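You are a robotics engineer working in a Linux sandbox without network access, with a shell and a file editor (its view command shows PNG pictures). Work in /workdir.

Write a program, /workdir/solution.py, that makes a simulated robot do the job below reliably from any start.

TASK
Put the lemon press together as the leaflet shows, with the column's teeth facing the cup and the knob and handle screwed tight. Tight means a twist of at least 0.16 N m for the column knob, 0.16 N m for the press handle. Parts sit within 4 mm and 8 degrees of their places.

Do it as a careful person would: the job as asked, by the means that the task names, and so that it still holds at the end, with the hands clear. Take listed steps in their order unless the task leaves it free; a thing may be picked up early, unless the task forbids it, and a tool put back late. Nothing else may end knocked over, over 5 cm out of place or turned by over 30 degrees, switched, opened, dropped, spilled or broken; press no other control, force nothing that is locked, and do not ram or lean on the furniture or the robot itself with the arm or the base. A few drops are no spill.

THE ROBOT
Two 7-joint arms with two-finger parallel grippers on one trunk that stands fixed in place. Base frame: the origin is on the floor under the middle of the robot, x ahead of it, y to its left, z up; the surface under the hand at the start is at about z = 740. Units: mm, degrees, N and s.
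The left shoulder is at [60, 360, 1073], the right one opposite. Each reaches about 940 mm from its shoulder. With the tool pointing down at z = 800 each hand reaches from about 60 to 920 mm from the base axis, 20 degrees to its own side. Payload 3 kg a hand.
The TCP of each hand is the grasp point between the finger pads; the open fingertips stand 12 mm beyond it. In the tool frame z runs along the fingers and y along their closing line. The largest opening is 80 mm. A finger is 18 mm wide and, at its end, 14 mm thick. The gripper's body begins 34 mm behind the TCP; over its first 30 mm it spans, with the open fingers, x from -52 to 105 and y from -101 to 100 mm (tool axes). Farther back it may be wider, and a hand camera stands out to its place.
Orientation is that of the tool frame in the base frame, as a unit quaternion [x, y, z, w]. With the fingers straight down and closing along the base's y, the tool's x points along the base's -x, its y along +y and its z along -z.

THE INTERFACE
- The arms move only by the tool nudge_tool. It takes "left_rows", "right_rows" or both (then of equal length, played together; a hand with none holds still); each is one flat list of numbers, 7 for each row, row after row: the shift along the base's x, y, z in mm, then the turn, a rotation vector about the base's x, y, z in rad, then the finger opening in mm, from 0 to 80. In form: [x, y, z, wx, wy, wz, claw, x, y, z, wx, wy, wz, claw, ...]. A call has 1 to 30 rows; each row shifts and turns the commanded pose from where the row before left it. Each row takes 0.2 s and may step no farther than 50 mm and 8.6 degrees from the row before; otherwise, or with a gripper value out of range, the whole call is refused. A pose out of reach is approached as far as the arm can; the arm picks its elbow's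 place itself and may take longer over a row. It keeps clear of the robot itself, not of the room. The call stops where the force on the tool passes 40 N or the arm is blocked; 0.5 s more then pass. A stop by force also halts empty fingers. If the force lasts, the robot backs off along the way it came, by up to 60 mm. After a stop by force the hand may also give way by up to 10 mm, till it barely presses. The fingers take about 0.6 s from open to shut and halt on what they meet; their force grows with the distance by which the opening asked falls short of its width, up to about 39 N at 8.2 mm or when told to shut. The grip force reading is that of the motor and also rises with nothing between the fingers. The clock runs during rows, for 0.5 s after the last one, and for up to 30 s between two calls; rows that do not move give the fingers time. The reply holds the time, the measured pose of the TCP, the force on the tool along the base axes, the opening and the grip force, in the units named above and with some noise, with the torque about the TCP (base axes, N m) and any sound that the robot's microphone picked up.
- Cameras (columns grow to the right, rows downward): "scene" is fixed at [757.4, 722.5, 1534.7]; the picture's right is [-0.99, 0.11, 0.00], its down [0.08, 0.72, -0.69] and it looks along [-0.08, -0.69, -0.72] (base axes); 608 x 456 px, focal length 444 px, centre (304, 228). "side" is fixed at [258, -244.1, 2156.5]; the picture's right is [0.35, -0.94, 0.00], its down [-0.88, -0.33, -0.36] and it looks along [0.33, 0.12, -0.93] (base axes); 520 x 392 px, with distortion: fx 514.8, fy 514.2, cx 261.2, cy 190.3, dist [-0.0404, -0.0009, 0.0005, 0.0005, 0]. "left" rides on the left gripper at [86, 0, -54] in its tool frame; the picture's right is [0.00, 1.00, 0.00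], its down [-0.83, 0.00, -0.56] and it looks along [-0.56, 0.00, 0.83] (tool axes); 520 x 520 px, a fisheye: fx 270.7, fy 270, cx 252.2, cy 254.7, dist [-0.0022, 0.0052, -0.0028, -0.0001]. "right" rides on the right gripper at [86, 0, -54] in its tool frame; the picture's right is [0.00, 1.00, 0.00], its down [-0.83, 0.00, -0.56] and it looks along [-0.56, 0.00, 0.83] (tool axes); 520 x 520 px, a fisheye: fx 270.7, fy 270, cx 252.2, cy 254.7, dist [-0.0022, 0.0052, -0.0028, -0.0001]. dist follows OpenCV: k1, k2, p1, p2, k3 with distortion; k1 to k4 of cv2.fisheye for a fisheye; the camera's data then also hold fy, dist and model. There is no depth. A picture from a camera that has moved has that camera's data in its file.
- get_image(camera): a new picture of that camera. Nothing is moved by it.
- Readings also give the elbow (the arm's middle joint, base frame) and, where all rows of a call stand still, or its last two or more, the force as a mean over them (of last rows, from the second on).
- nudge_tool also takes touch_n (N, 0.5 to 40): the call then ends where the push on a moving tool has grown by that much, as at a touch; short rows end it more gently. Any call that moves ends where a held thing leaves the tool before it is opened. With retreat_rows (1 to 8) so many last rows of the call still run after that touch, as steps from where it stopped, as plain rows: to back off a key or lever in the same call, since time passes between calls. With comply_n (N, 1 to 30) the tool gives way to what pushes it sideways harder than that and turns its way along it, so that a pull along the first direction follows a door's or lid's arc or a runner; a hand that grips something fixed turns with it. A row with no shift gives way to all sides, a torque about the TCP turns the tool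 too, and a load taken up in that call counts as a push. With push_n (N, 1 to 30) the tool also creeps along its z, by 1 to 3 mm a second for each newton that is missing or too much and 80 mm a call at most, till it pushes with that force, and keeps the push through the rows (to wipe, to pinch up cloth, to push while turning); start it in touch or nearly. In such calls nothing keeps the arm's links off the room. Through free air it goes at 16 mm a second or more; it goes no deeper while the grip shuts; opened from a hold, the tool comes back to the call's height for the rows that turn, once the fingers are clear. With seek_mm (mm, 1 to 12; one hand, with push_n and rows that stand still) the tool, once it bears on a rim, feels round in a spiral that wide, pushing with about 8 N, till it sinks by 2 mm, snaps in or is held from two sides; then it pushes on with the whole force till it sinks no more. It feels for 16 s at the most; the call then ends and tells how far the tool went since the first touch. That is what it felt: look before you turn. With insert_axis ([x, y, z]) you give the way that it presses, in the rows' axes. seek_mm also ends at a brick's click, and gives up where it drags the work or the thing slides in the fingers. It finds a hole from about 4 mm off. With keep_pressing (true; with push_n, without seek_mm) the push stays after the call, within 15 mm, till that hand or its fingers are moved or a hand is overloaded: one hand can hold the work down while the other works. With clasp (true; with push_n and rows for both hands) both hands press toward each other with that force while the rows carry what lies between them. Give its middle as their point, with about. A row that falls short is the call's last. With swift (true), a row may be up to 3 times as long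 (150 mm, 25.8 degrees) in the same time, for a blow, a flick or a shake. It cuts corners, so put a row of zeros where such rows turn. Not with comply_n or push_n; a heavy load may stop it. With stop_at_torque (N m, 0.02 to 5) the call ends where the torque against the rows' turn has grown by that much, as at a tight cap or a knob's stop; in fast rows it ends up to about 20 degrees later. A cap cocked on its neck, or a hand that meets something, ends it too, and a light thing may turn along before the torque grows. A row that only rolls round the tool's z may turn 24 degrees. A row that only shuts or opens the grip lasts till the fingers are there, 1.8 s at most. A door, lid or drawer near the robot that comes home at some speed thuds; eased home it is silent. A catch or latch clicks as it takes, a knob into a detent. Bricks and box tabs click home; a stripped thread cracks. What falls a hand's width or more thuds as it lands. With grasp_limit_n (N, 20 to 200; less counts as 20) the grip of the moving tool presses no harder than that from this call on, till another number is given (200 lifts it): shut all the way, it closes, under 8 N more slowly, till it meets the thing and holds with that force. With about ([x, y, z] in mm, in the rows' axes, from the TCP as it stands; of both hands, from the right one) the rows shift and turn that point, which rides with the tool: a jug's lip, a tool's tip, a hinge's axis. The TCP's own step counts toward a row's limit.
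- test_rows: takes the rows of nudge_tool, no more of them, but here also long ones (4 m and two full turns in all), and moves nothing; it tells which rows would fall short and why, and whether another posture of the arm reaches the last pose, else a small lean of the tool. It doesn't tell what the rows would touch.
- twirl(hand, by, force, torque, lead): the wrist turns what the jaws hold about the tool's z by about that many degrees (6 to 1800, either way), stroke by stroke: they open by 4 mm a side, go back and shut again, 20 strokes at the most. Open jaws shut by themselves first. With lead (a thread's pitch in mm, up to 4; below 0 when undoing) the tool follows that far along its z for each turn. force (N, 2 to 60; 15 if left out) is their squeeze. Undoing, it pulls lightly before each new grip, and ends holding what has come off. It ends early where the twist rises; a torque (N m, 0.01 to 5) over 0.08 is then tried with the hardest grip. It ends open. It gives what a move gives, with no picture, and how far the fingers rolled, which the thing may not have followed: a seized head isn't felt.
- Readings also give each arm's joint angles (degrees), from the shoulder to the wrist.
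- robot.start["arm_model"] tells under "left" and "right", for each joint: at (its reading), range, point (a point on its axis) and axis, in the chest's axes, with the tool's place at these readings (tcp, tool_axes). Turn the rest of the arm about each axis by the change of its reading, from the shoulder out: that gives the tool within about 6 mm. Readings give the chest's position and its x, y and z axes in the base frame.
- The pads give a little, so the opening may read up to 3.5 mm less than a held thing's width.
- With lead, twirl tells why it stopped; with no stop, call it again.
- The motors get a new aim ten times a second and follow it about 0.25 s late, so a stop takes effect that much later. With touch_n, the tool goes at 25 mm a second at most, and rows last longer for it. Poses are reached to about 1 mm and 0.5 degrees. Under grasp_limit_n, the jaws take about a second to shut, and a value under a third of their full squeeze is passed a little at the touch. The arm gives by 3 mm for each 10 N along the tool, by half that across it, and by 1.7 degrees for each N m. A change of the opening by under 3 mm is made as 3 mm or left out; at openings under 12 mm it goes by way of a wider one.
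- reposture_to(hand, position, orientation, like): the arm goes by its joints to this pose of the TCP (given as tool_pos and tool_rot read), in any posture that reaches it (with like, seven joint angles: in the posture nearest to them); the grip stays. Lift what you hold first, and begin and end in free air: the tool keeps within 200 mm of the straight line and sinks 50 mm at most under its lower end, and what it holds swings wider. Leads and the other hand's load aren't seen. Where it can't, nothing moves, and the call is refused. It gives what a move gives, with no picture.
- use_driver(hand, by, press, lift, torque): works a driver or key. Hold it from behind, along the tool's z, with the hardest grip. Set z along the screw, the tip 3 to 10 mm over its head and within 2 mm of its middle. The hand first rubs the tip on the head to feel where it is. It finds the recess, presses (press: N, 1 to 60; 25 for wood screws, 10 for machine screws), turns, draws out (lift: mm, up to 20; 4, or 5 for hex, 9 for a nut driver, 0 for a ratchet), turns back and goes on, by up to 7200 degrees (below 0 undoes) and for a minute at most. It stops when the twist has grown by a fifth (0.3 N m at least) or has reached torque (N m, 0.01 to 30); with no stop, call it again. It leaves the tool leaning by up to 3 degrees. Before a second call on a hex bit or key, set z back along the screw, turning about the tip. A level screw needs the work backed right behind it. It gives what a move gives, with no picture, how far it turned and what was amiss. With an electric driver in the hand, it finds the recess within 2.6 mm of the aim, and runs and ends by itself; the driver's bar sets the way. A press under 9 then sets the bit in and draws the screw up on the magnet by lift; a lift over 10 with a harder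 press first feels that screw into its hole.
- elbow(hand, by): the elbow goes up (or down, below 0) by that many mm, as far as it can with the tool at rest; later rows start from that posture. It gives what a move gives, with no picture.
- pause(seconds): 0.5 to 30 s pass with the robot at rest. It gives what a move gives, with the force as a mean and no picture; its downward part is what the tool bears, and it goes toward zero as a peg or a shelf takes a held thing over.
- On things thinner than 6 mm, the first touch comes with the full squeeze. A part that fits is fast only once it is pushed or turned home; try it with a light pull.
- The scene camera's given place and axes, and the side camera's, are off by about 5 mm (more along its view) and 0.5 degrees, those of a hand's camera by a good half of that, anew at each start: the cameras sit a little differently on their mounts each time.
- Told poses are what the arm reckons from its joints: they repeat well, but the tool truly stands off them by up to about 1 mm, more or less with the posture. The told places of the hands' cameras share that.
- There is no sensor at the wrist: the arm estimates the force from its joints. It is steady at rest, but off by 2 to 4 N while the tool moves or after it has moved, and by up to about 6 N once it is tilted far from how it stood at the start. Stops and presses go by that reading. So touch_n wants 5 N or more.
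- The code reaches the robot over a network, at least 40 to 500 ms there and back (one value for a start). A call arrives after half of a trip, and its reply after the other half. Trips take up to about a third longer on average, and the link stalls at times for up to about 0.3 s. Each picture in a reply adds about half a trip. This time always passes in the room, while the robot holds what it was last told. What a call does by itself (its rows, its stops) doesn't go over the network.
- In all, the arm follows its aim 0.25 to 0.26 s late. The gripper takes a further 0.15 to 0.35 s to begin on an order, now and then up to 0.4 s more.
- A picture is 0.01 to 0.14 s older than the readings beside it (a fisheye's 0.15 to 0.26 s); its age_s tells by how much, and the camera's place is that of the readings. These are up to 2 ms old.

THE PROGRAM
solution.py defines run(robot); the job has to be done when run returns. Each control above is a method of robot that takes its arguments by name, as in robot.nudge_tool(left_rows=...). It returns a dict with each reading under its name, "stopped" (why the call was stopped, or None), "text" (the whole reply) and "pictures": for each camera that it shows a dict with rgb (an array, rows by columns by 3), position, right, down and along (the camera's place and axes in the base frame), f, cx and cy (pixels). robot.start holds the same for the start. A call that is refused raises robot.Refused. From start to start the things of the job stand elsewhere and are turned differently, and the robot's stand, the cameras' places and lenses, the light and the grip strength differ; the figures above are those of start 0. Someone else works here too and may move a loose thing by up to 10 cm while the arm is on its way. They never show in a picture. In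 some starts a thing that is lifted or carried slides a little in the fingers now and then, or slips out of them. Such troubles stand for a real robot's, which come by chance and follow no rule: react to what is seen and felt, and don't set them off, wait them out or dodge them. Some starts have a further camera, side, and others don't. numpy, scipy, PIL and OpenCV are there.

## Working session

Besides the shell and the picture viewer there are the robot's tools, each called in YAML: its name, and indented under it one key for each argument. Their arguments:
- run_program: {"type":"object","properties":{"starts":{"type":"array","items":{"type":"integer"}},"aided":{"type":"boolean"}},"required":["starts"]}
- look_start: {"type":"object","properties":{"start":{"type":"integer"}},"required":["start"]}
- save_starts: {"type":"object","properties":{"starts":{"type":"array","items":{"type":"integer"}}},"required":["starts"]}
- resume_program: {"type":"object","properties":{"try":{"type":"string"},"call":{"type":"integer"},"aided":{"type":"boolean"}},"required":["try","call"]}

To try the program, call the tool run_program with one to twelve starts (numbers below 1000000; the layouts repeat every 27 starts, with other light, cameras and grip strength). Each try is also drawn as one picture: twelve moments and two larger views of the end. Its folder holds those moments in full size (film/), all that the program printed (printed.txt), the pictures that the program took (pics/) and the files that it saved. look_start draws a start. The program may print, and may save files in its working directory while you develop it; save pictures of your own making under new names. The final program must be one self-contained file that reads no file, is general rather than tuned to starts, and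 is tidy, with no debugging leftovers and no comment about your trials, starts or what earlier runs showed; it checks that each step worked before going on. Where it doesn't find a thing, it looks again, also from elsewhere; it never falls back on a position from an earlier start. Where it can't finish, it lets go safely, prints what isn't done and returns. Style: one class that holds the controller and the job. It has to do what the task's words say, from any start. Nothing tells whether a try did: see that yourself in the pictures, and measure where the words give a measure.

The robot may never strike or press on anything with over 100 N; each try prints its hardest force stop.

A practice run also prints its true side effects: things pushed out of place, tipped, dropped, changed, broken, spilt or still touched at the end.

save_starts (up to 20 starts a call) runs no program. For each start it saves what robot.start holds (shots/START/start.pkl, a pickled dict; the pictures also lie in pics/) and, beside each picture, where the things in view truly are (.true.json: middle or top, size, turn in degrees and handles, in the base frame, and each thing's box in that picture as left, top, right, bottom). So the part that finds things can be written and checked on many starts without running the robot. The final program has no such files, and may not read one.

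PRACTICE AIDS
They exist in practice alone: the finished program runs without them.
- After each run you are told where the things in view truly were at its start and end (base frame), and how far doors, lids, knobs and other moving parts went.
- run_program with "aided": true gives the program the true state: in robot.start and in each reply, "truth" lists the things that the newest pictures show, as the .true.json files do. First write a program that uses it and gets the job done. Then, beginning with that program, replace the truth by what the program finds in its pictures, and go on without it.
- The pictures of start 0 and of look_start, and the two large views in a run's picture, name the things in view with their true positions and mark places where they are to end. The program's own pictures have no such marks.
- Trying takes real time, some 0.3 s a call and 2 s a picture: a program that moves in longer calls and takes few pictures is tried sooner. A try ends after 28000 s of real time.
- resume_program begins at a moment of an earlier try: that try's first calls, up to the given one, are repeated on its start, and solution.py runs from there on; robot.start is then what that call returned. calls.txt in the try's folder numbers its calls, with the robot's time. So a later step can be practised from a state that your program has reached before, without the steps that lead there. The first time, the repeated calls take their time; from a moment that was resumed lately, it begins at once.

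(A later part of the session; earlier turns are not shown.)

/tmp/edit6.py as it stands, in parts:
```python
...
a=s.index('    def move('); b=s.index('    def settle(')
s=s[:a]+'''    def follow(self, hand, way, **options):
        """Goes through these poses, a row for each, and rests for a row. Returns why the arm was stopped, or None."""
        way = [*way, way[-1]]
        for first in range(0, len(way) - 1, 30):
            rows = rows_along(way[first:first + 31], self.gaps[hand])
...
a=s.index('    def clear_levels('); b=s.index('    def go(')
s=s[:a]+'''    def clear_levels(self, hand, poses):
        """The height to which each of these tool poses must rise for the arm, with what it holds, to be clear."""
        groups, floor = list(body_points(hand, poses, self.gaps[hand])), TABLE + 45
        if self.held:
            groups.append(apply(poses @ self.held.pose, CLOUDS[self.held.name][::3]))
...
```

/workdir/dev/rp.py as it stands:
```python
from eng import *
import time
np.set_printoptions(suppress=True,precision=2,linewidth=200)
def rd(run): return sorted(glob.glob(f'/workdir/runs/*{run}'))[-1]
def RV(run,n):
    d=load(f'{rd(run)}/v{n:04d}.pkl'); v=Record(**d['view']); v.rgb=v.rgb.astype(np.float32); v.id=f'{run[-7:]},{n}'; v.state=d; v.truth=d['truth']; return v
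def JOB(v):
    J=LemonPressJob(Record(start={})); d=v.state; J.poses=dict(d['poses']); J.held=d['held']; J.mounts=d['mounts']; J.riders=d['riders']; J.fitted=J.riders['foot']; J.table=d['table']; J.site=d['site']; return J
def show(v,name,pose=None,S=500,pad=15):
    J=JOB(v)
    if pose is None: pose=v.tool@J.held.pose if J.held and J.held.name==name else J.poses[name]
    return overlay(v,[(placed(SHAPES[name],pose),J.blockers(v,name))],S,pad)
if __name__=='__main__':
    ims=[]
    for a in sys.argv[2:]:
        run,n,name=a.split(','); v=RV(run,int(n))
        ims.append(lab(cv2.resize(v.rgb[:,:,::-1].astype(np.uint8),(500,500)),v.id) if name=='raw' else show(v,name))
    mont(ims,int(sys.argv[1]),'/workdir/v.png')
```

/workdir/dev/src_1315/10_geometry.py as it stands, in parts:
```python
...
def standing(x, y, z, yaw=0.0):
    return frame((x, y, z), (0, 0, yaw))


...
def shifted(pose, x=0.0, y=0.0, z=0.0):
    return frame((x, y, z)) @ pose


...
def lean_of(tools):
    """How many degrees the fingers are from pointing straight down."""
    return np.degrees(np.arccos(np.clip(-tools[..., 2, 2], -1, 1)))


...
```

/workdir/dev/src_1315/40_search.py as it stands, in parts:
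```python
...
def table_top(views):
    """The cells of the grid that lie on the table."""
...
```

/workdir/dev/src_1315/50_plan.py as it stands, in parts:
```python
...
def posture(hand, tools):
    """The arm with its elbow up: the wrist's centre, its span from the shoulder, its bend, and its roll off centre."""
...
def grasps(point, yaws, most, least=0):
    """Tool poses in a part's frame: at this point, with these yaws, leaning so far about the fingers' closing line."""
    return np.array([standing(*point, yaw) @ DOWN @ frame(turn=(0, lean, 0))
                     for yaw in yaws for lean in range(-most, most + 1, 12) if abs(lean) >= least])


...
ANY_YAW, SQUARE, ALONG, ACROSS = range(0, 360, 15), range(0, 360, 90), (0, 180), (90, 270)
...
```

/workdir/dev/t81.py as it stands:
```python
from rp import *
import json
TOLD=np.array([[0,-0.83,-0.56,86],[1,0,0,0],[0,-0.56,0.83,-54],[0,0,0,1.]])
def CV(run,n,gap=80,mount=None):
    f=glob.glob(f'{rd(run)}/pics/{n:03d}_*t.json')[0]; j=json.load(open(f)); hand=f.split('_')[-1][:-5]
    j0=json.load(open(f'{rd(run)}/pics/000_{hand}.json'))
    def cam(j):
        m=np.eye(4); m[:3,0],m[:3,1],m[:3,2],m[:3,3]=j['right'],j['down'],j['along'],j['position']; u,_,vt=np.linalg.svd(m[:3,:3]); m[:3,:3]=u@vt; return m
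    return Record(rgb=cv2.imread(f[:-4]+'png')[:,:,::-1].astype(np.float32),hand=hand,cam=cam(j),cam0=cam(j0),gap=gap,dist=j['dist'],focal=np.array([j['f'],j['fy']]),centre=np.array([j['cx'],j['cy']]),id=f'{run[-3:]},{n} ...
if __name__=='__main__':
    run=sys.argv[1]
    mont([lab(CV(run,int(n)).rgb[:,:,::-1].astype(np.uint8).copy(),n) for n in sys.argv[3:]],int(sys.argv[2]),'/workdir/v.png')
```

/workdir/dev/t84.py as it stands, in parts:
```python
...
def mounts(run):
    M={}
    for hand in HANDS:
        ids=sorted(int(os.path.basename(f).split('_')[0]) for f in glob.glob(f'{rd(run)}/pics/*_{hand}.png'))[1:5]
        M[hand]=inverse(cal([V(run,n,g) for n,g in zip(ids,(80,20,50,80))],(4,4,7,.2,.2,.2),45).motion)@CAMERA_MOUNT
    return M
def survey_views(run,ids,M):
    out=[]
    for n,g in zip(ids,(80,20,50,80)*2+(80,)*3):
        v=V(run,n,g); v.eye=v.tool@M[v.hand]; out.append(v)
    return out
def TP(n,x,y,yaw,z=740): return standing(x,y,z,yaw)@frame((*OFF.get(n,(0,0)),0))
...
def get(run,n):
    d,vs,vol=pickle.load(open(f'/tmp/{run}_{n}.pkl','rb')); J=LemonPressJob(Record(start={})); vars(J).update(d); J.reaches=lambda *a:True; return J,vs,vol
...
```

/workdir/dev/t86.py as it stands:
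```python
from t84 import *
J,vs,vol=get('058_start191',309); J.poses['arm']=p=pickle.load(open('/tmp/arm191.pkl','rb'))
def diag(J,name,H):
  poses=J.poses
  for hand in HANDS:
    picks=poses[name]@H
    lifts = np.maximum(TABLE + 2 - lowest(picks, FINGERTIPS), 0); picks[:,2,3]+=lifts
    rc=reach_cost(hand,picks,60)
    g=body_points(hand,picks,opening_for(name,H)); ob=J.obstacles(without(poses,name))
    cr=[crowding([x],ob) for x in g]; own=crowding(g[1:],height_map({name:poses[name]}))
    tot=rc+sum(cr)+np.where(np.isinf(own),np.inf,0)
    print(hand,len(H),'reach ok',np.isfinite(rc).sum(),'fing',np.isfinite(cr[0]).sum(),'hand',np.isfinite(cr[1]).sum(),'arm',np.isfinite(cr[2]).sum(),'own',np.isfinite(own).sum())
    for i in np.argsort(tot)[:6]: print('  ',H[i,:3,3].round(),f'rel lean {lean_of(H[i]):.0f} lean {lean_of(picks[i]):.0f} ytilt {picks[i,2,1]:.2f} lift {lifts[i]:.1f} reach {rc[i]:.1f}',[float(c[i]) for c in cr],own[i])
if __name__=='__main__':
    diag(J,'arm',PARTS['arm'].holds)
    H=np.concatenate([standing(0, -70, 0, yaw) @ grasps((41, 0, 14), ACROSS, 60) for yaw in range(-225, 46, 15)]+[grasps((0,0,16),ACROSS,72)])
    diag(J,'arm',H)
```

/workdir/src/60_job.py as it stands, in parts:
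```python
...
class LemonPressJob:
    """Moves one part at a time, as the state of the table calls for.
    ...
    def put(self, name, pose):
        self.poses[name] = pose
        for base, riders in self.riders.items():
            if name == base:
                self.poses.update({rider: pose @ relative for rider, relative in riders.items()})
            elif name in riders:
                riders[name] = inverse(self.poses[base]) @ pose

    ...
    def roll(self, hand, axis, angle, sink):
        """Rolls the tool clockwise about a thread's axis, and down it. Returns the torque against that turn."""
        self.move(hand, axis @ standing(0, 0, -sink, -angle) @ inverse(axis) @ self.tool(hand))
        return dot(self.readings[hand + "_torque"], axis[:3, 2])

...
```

```bash
cd /workdir/dev; export OMP_NUM_THREADS=1; python3 t81.py 061_start206 4 69 70 83 86 109 110 120 130; cp ../v.png ../v2.png;  python3 t81.py 061_start207 4 132 133 147 153 176 177 183 188; sed -n 52,66p ../runs/061_start206/calls.txt | tr '\n' ';'; echo; sed -n 85,104p ../runs/061_start206/calls.txt | tr '\n' ';'; echo;  sed -n 108,122p ../runs/061_start207/calls.txt | tr '\n' ';'; cat > t91.py <<'EOF'
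from t84 import *
from t16 import desc
run='061_start204'; M=mounts(run); vs=survey_views(run,[78,81,83,85,91,95,98,102],M)
J=LemonPressJob(Record(start={})); J.mounts=M; J.table=table_top(vs); J.failures=[Record(name='',hand='')]
k=dict(foot=(995,104,100),block=(805,330,-90),cup=(802,472,0),arm=(670,281,101),funnel=(641,-291,37),strainer=(774,-235,0),spring=(652,162,0),head=(669,-152,-135),knob=(593,116,0),leaflet=(984,-180,-90))
for n,p in k.items(): J.put(n,TP(n,*p))
J.site=standing(700,68,740,-40)
pickle.dump((vars(J),vs,None),open('/tmp/061_start204_78.pkl','wb'))
from t86 import diag
diag(J,'foot',np.concatenate([grasps((0,0,55),ACROSS,84),grasps((0,0,55),ALONG,84)]))
EOF
python3 t91.py
```

```text
52 120.3 s test_rows;53 127.1 s nudge_tool;54 127.4 s get_image;55 127.8 s get_image;56 129.6 s nudge_tool;57 131.8 s nudge_tool;58 133.0 s nudge_tool;59 134.2 s nudge_tool;60 135.7 s nudge_tool;61 137.3 s nudge_tool;62 139.7 s nudge_tool;63 141.8 s nudge_tool;64 145.8 s reposture_to;65 148.1 s nudge_tool;66 148.4 s get_image;
85 186.6 s test_rows;86 191.3 s nudge_tool;87 191.6 s get_image;88 192.1 s get_image;89 193.9 s nudge_tool;90 195.1 s nudge_tool;91 196.2 s nudge_tool;92 198.4 s nudge_tool;93 199.6 s nudge_tool;94 201.4 s nudge_tool;95 203.4 s nudge_tool;96 205.1 s pause;97 205.4 s get_image;98 208.1 s nudge_tool;99 209.0 s nudge_tool;100 210.0 s nudge_tool;101 211.6 s nudge_tool;102 213.6 s nudge_tool;103 215.3 s nudge_tool;104 219.0 s reposture_to;
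108 186.0 s test_rows;109 190.3 s nudge_tool;110 190.4 s get_image;111 190.6 s get_image;112 192.2 s nudge_tool;113 193.1 s nudge_tool;114 194.1 s nudge_tool;115 196.0 s nudge_tool;116 196.9 s nudge_tool;117 198.3 s nudge_tool;118 199.7 s nudge_tool;119 201.8 s nudge_tool;120 203.6 s nudge_tool;121 207.0 s reposture_to;122 209.1 s nudge_tool;left 60 reach ok 0 fing 34 hand 9 arm 40 own 42
   [ 0.  0. 55.] rel lean 84 lean 84 ytilt 0.00 lift 0.0 reach inf [2.7, inf, inf] inf
   [ 0.  0. 55.] rel lean 72 lean 72 ytilt 0.00 lift 0.0 reach inf [2.7, inf, inf] inf
   [ 0.  0. 55.] rel lean 60 lean 60 ytilt 0.00 lift 0.0 reach inf [inf, inf, inf] inf
   [ 0.  0. 55.] rel lean 48 lean 48 ytilt 0.00 lift 0.0 reach inf [inf, inf, 2.7] inf
   [ 0.  0. 55.] rel lean 36 lean 36 ytilt 0.00 lift 0.0 reach inf [inf, inf, 0.0] 2.7
   [ 0.  0. 55.] rel lean 24 lean 24 ytilt 0.00 lift 0.0 reach inf [inf, inf, 0.0] 0.7
right 60 reach ok 0 fing 34 hand 9 arm 40 own 42
   [ 0.  0. 55.] rel lean 84 lean 84 ytilt 0.00 lift 0.0 reach inf [2.7, inf, inf] inf
   [ 0.  0. 55.] rel lean 72 lean 72 ytilt 0.00 lift 0.0 reach inf [2.7, inf, inf] inf
   [ 0.  0. 55.] rel lean 60 lean 60 ytilt 0.00 lift 0.0 reach inf [inf, inf, inf] inf
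   [ 0.  0. 55.] rel lean 48 lean 48 ytilt 0.00 lift 0.0 reach inf [inf, inf, inf] inf
   [ 0.  0. 55.] rel lean 36 lean 36 ytilt 0.00 lift 0.0 reach inf [inf, inf, 2.7] 2.7
   [ 0.  0. 55.] rel lean 24 lean 24 ytilt 0.00 lift 0.0 reach inf [inf, inf, 0.0] 0.7
```

View /workdir/v2.png

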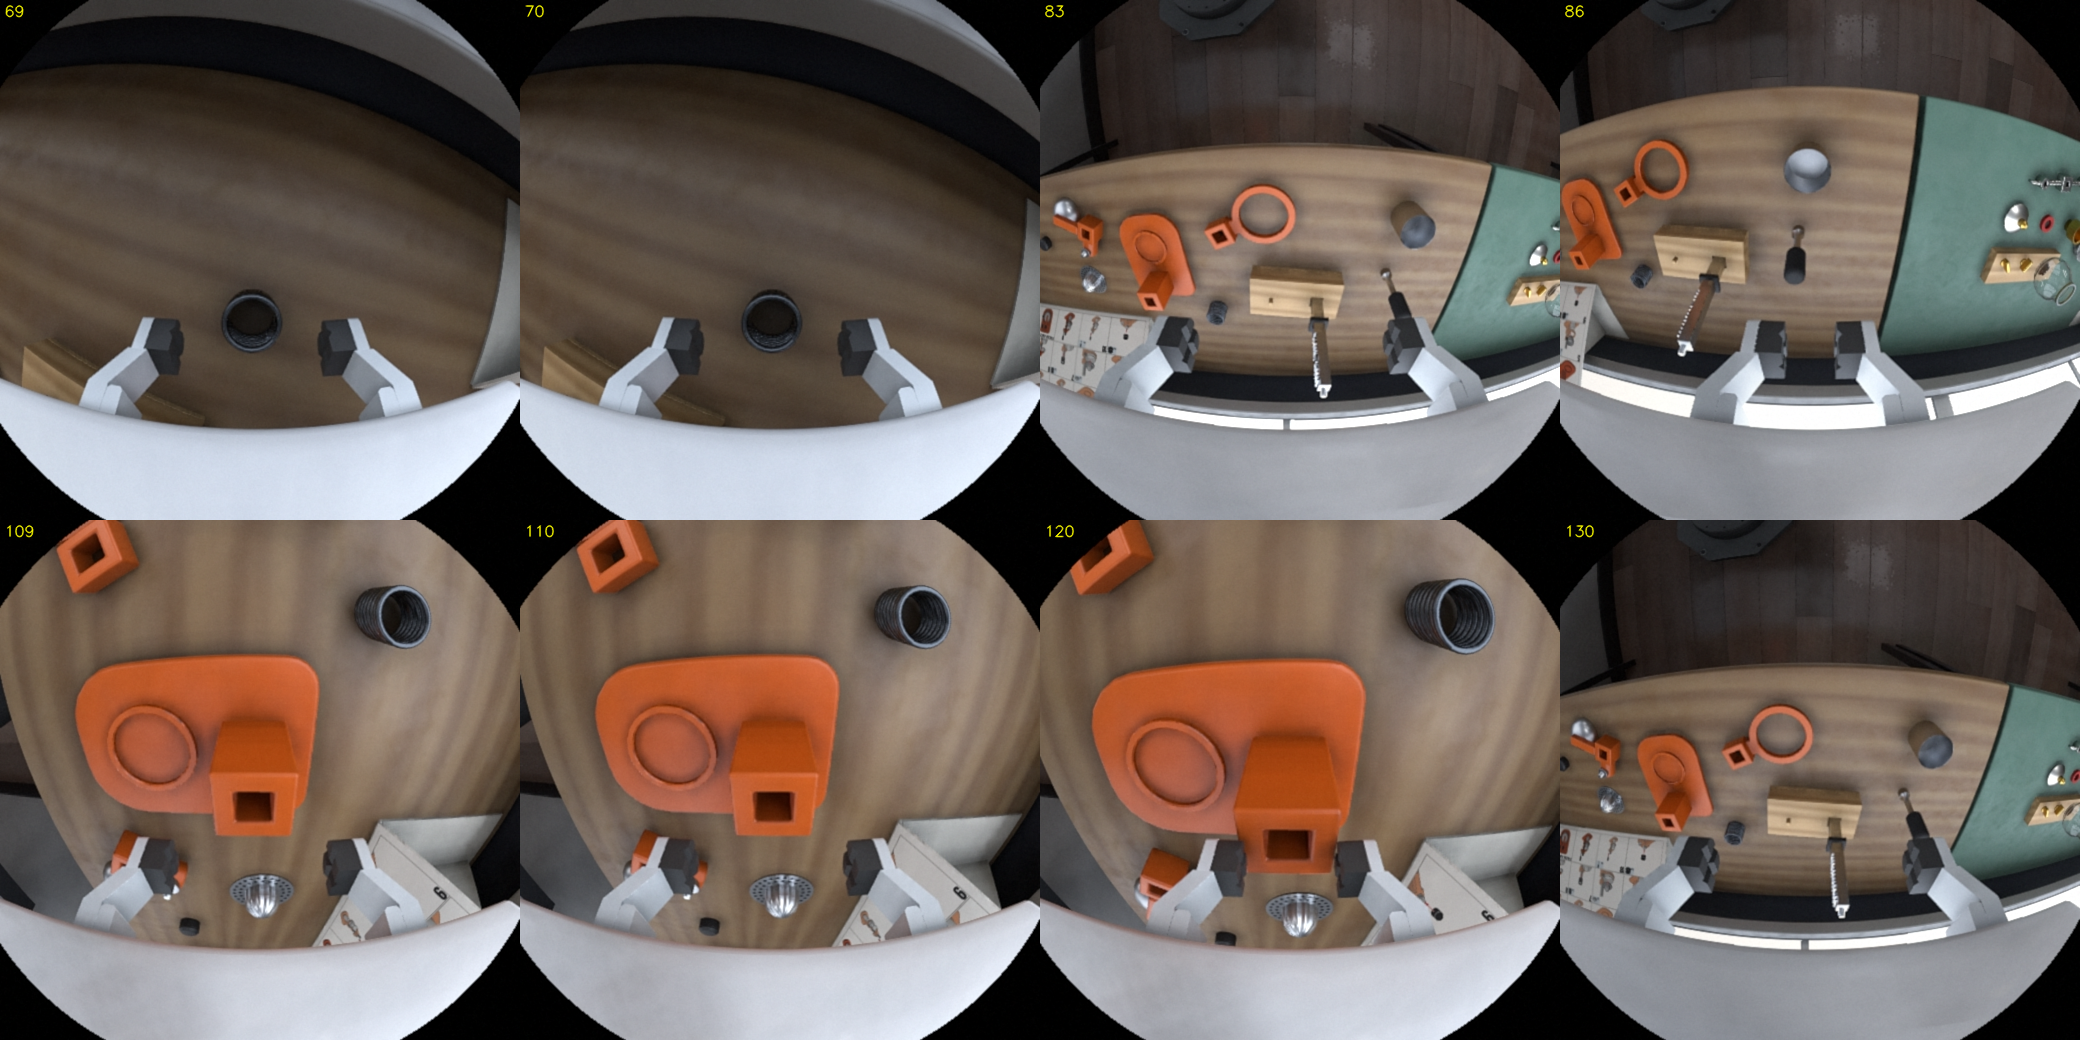

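View /workdir/v.png

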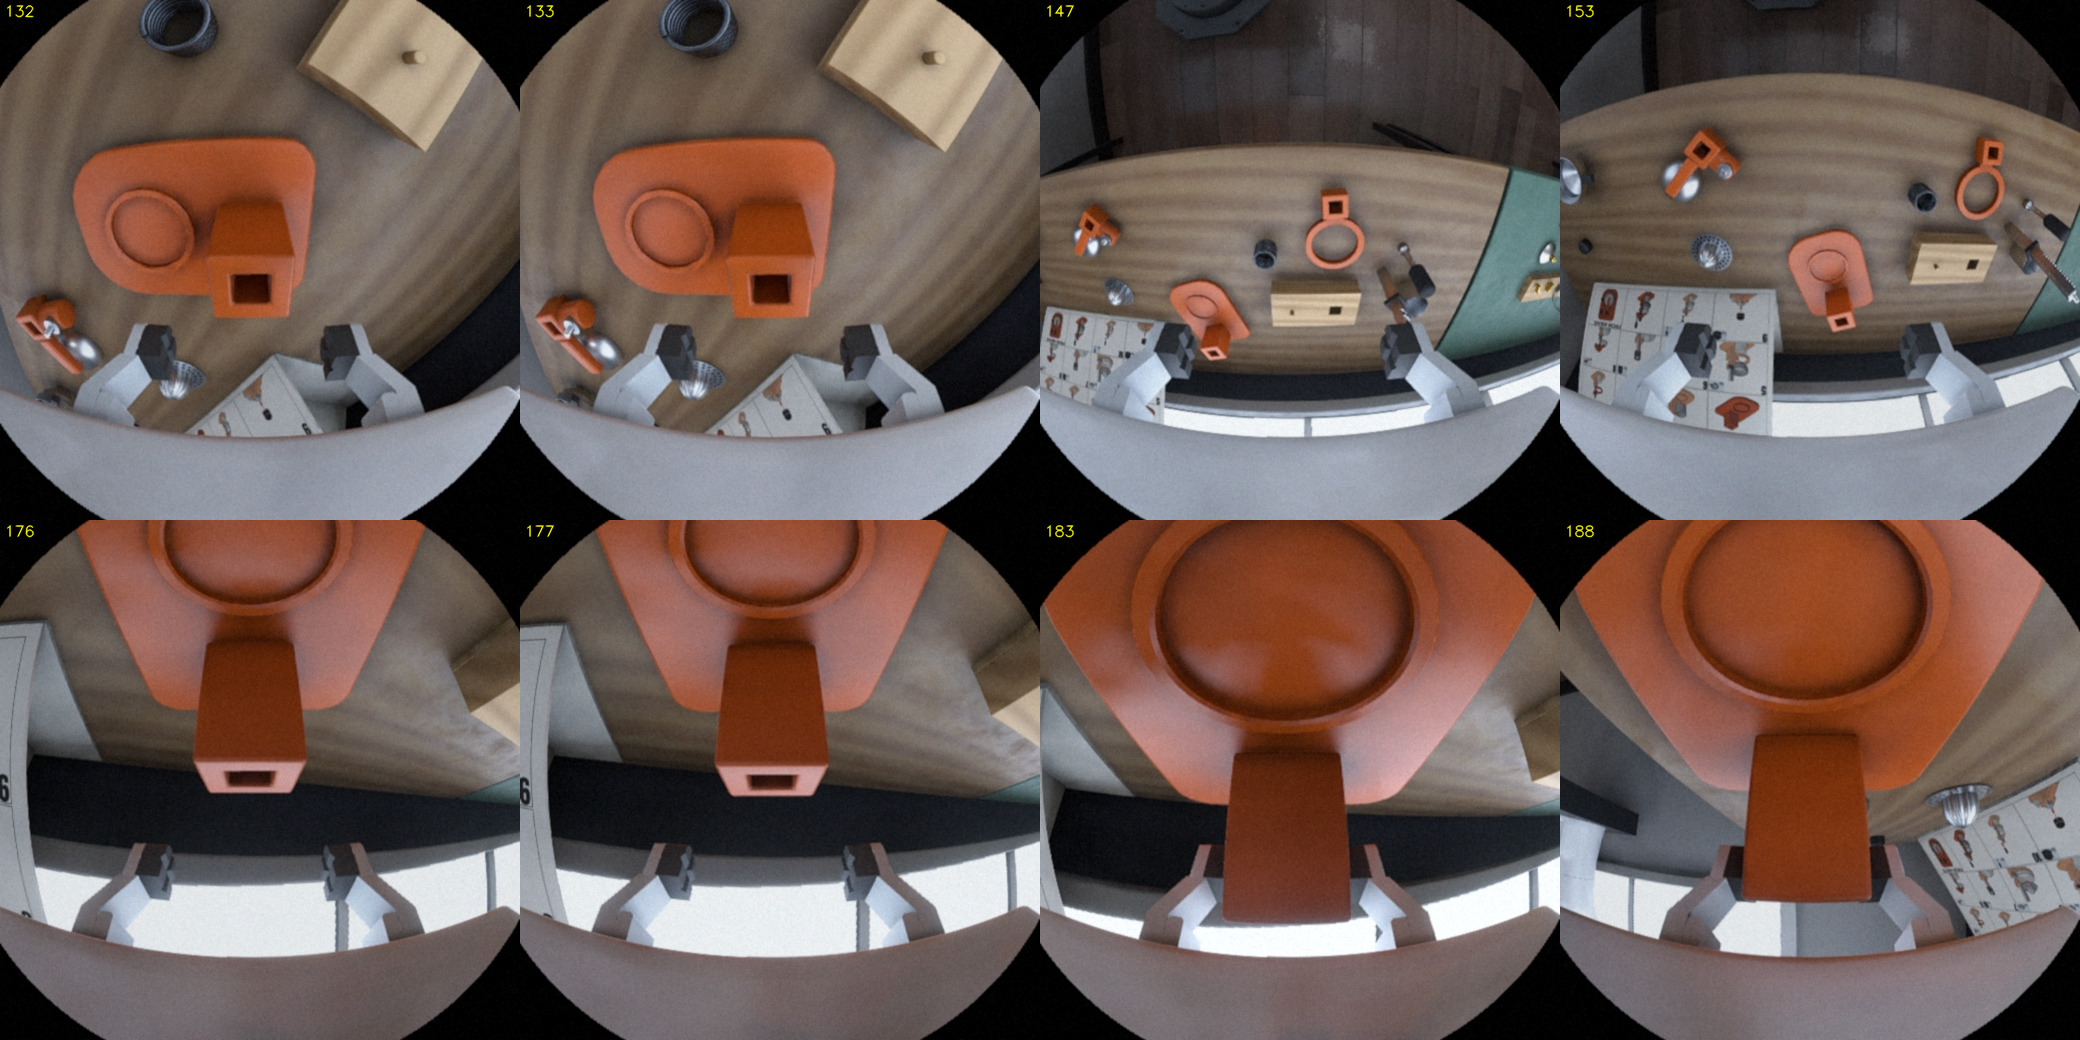

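```bash
cd /workdir/dev; export OMP_NUM_THREADS=1; cat > t92.py <<'EOF'
from t84 import *
J,vs,_=get('061_start204',78); P=J.poses['foot']; print(P[:3,3])
for off in (0,8,14,18):
  for z in (55,62):
    H=grasps((0,off,z),ACROSS,72); picks=P@H; a=posture('left',picks); b=posture('left',shifted(picks,z=60))
    ok=(picks[:,0,2]>0.3)
    print(off,z,' | '.join(f'l{lean_of(picks[i]):.0f} sp{a.span[i]:.0f}/{b.span[i]:.0f} b{a.bend[i]:.0f}/{b.bend[i]:.0f} r{a.roll[i]:.0f}' for i in np.flatnonzero(ok) if abs(a.roll[i])<150))
EOF
python3 t92.py
```

```text
[950.68  96.19 740.  ]
0 55 l24 sp781/774 b60/65 r-102 | l36 sp761/752 b48/52 r-96 | l48 sp750/738 b37/41 r-85 | l60 sp746/731 b29/32 r-68 | l72 sp745/730 b26/27 r-44 | l72 sp745/730 b26/27 r136 | l60 sp746/731 b29/32 r112 | l48 sp750/738 b37/41 r95 | l36 sp761/752 b48/52 r84 | l24 sp781/774 b60/65 r78
0 62 l24 sp780/774 b61/65 r-102 | l36 sp760/751 b49/53 r-96 | l48 sp748/737 b38/41 r-86 | l60 sp744/730 b29/32 r-69 | l72 sp743/728 b26/27 r-45 | l72 sp743/728 b26/27 r135 | l60 sp744/730 b29/32 r111 | l48 sp748/737 b38/41 r94 | l36 sp760/751 b49/53 r84 | l24 sp780/774 b61/65 r78
8 55 l24 sp774/767 b60/65 r-102 | l36 sp755/745 b48/53 r-95 | l48 sp743/731 b37/41 r-85 | l60 sp739/724 b29/32 r-67 | l72 sp738/723 b26/27 r-44 | l72 sp738/723 b26/27 r136 | l60 sp739/724 b29/32 r113 | l48 sp743/731 b37/41 r95 | l36 sp755/745 b48/53 r85 | l24 sp774/767 b60/65 r78
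8 62 l24 sp773/767 b61/65 r-102 | l36 sp753/744 b49/53 r-96 | l48 sp742/730 b38/42 r-85 | l60 sp737/723 b29/32 r-68 | l72 sp736/721 b26/27 r-45 | l72 sp736/721 b26/27 r135 | l60 sp737/723 b29/32 r112 | l48 sp742/730 b38/42 r95 | l36 sp753/744 b49/53 r84 | l24 sp773/767 b61/65 r78
14 55 l24 sp769/762 b60/65 r-102 | l36 sp749/740 b48/53 r-95 | l48 sp738/726 b37/41 r-84 | l60 sp734/719 b29/30 r-67 | l72 sp733/718 b26/26 r-43 | l72 sp733/718 b26/26 r137 | l60 sp734/719 b29/30 r113 | l48 sp738/726 b37/41 r96 | l36 sp749/740 b48/53 r85 | l24 sp769/762 b60/65 r78
14 62 l24 sp768/762 b61/65 r-102 | l36 sp748/739 b49/53 r-95 | l48 sp736/724 b38/42 r-85 | l60 sp732/718 b30/30 r-68 | l72 sp731/716 b27/26 r-44 | l72 sp731/716 b27/26 r136 | l60 sp732/718 b30/30 r112 | l48 sp736/724 b38/42 r95 | l36 sp748/739 b49/53 r85 | l24 sp768/762 b61/65 r78
18 55 l24 sp766/759 b60/65 r-102 | l36 sp746/736 b48/53 r-95 | l48 sp735/722 b37/41 r-84 | l60 sp730/716 b29/29 r-67 | l72 sp730/714 b27/26 r-43 | l72 sp730/714 b27/26 r137 | l60 sp730/716 b29/29 r113 | l48 sp735/722 b37/41 r96 | l36 sp746/736 b48/53 r85 | l24 sp766/759 b60/65 r78
18 62 l24 sp765/758 b61/65 r-102 | l36 sp745/735 b49/53 r-95 | l48 sp733/721 b38/42 r-85 | l60 sp728/714 b30/28 r-68 | l72 sp728/713 b27/26 r-44 | l72 sp728/713 b27/26 r136 | l60 sp728/714 b30/28 r112 | l48 sp733/721 b38/42 r95 | l36 sp745/735 b49/53 r85 | l24 sp765/758 b61/65 r78
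```

```bash
cd /workdir && cmp solution.py dev/final_061.py && echo same && python3 -m py_compile solution.py && wc -l solution.py && grep -nE "open\(|truth|np\.load|np\.save|imwrite|pickle|^class |^def |^import|^from" solution.py | head -50
```

```text
same
1645 solution.py
2:import contextlib
3:import itertools
4:import math
5:from collections import Counter
6:from types import SimpleNamespace as Record
8:import cv2
9:import numpy as np
10:from scipy.spatial import ConvexHull
11:from scipy.spatial.transform import Rotation
20:def frame(position=(0, 0, 0), turn=(0, 0, 0)):
28:def standing(x, y, z, yaw=0.0):
32:def spin(yaw):
36:def shifted(pose, x=0.0, y=0.0, z=0.0):
40:def inverse(pose):
44:def apply(poses, points):
48:def turn_of(matrix):
52:def yaw_of(pose):
56:def tilt_of(pose):
60:def lean_of(tools):
65:def wrapped(angle, period=360.0):
69:def length(vectors):
73:def dot(a, b):
77:def ramp(values, low, high):
81:def unit(vectors):
90:def loft(tone, outlines):
103:def turned(tone, profile, at=(0, 0), sides=32):
110:def squared(tone, profile, at=(0, 0), longer=0.0, corners=None):
123:def prism(tone, outline, bottom, top):
131:def box(tone, x0, x1, y0, y1, z0, z1):
135:def placed(shape, pose):
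141:def joined(*shapes):
145:def wire(*paths):
153:def cloud(shape, pitch):
164:def both_fingers(finger, gap):
169:def sleeve(half, bottom, top):
174:def rod(tone, radius, bottom, top, at=(0, 0), sides=24):
233:def to_pixels(view, points):
242:def in_picture(view, pixels, margin=4):
247:def sample(image, pixels):
252:def hidden(eye, points, faces):
262:def visible_edges(shape, view, blockers):
287:def orangeness(colour):
291:def edge_strength(view, edges, reach):
305:def saturated(strength):
309:def nearest_edge(strength):
320:def edge_slopes(view, edges, axes):
329:def search_step(slopes, strength, reach):
346:def fit(sights, axes, spread, reach):
381:def worth(result):
386:def light_on(view, points, blockers):
```

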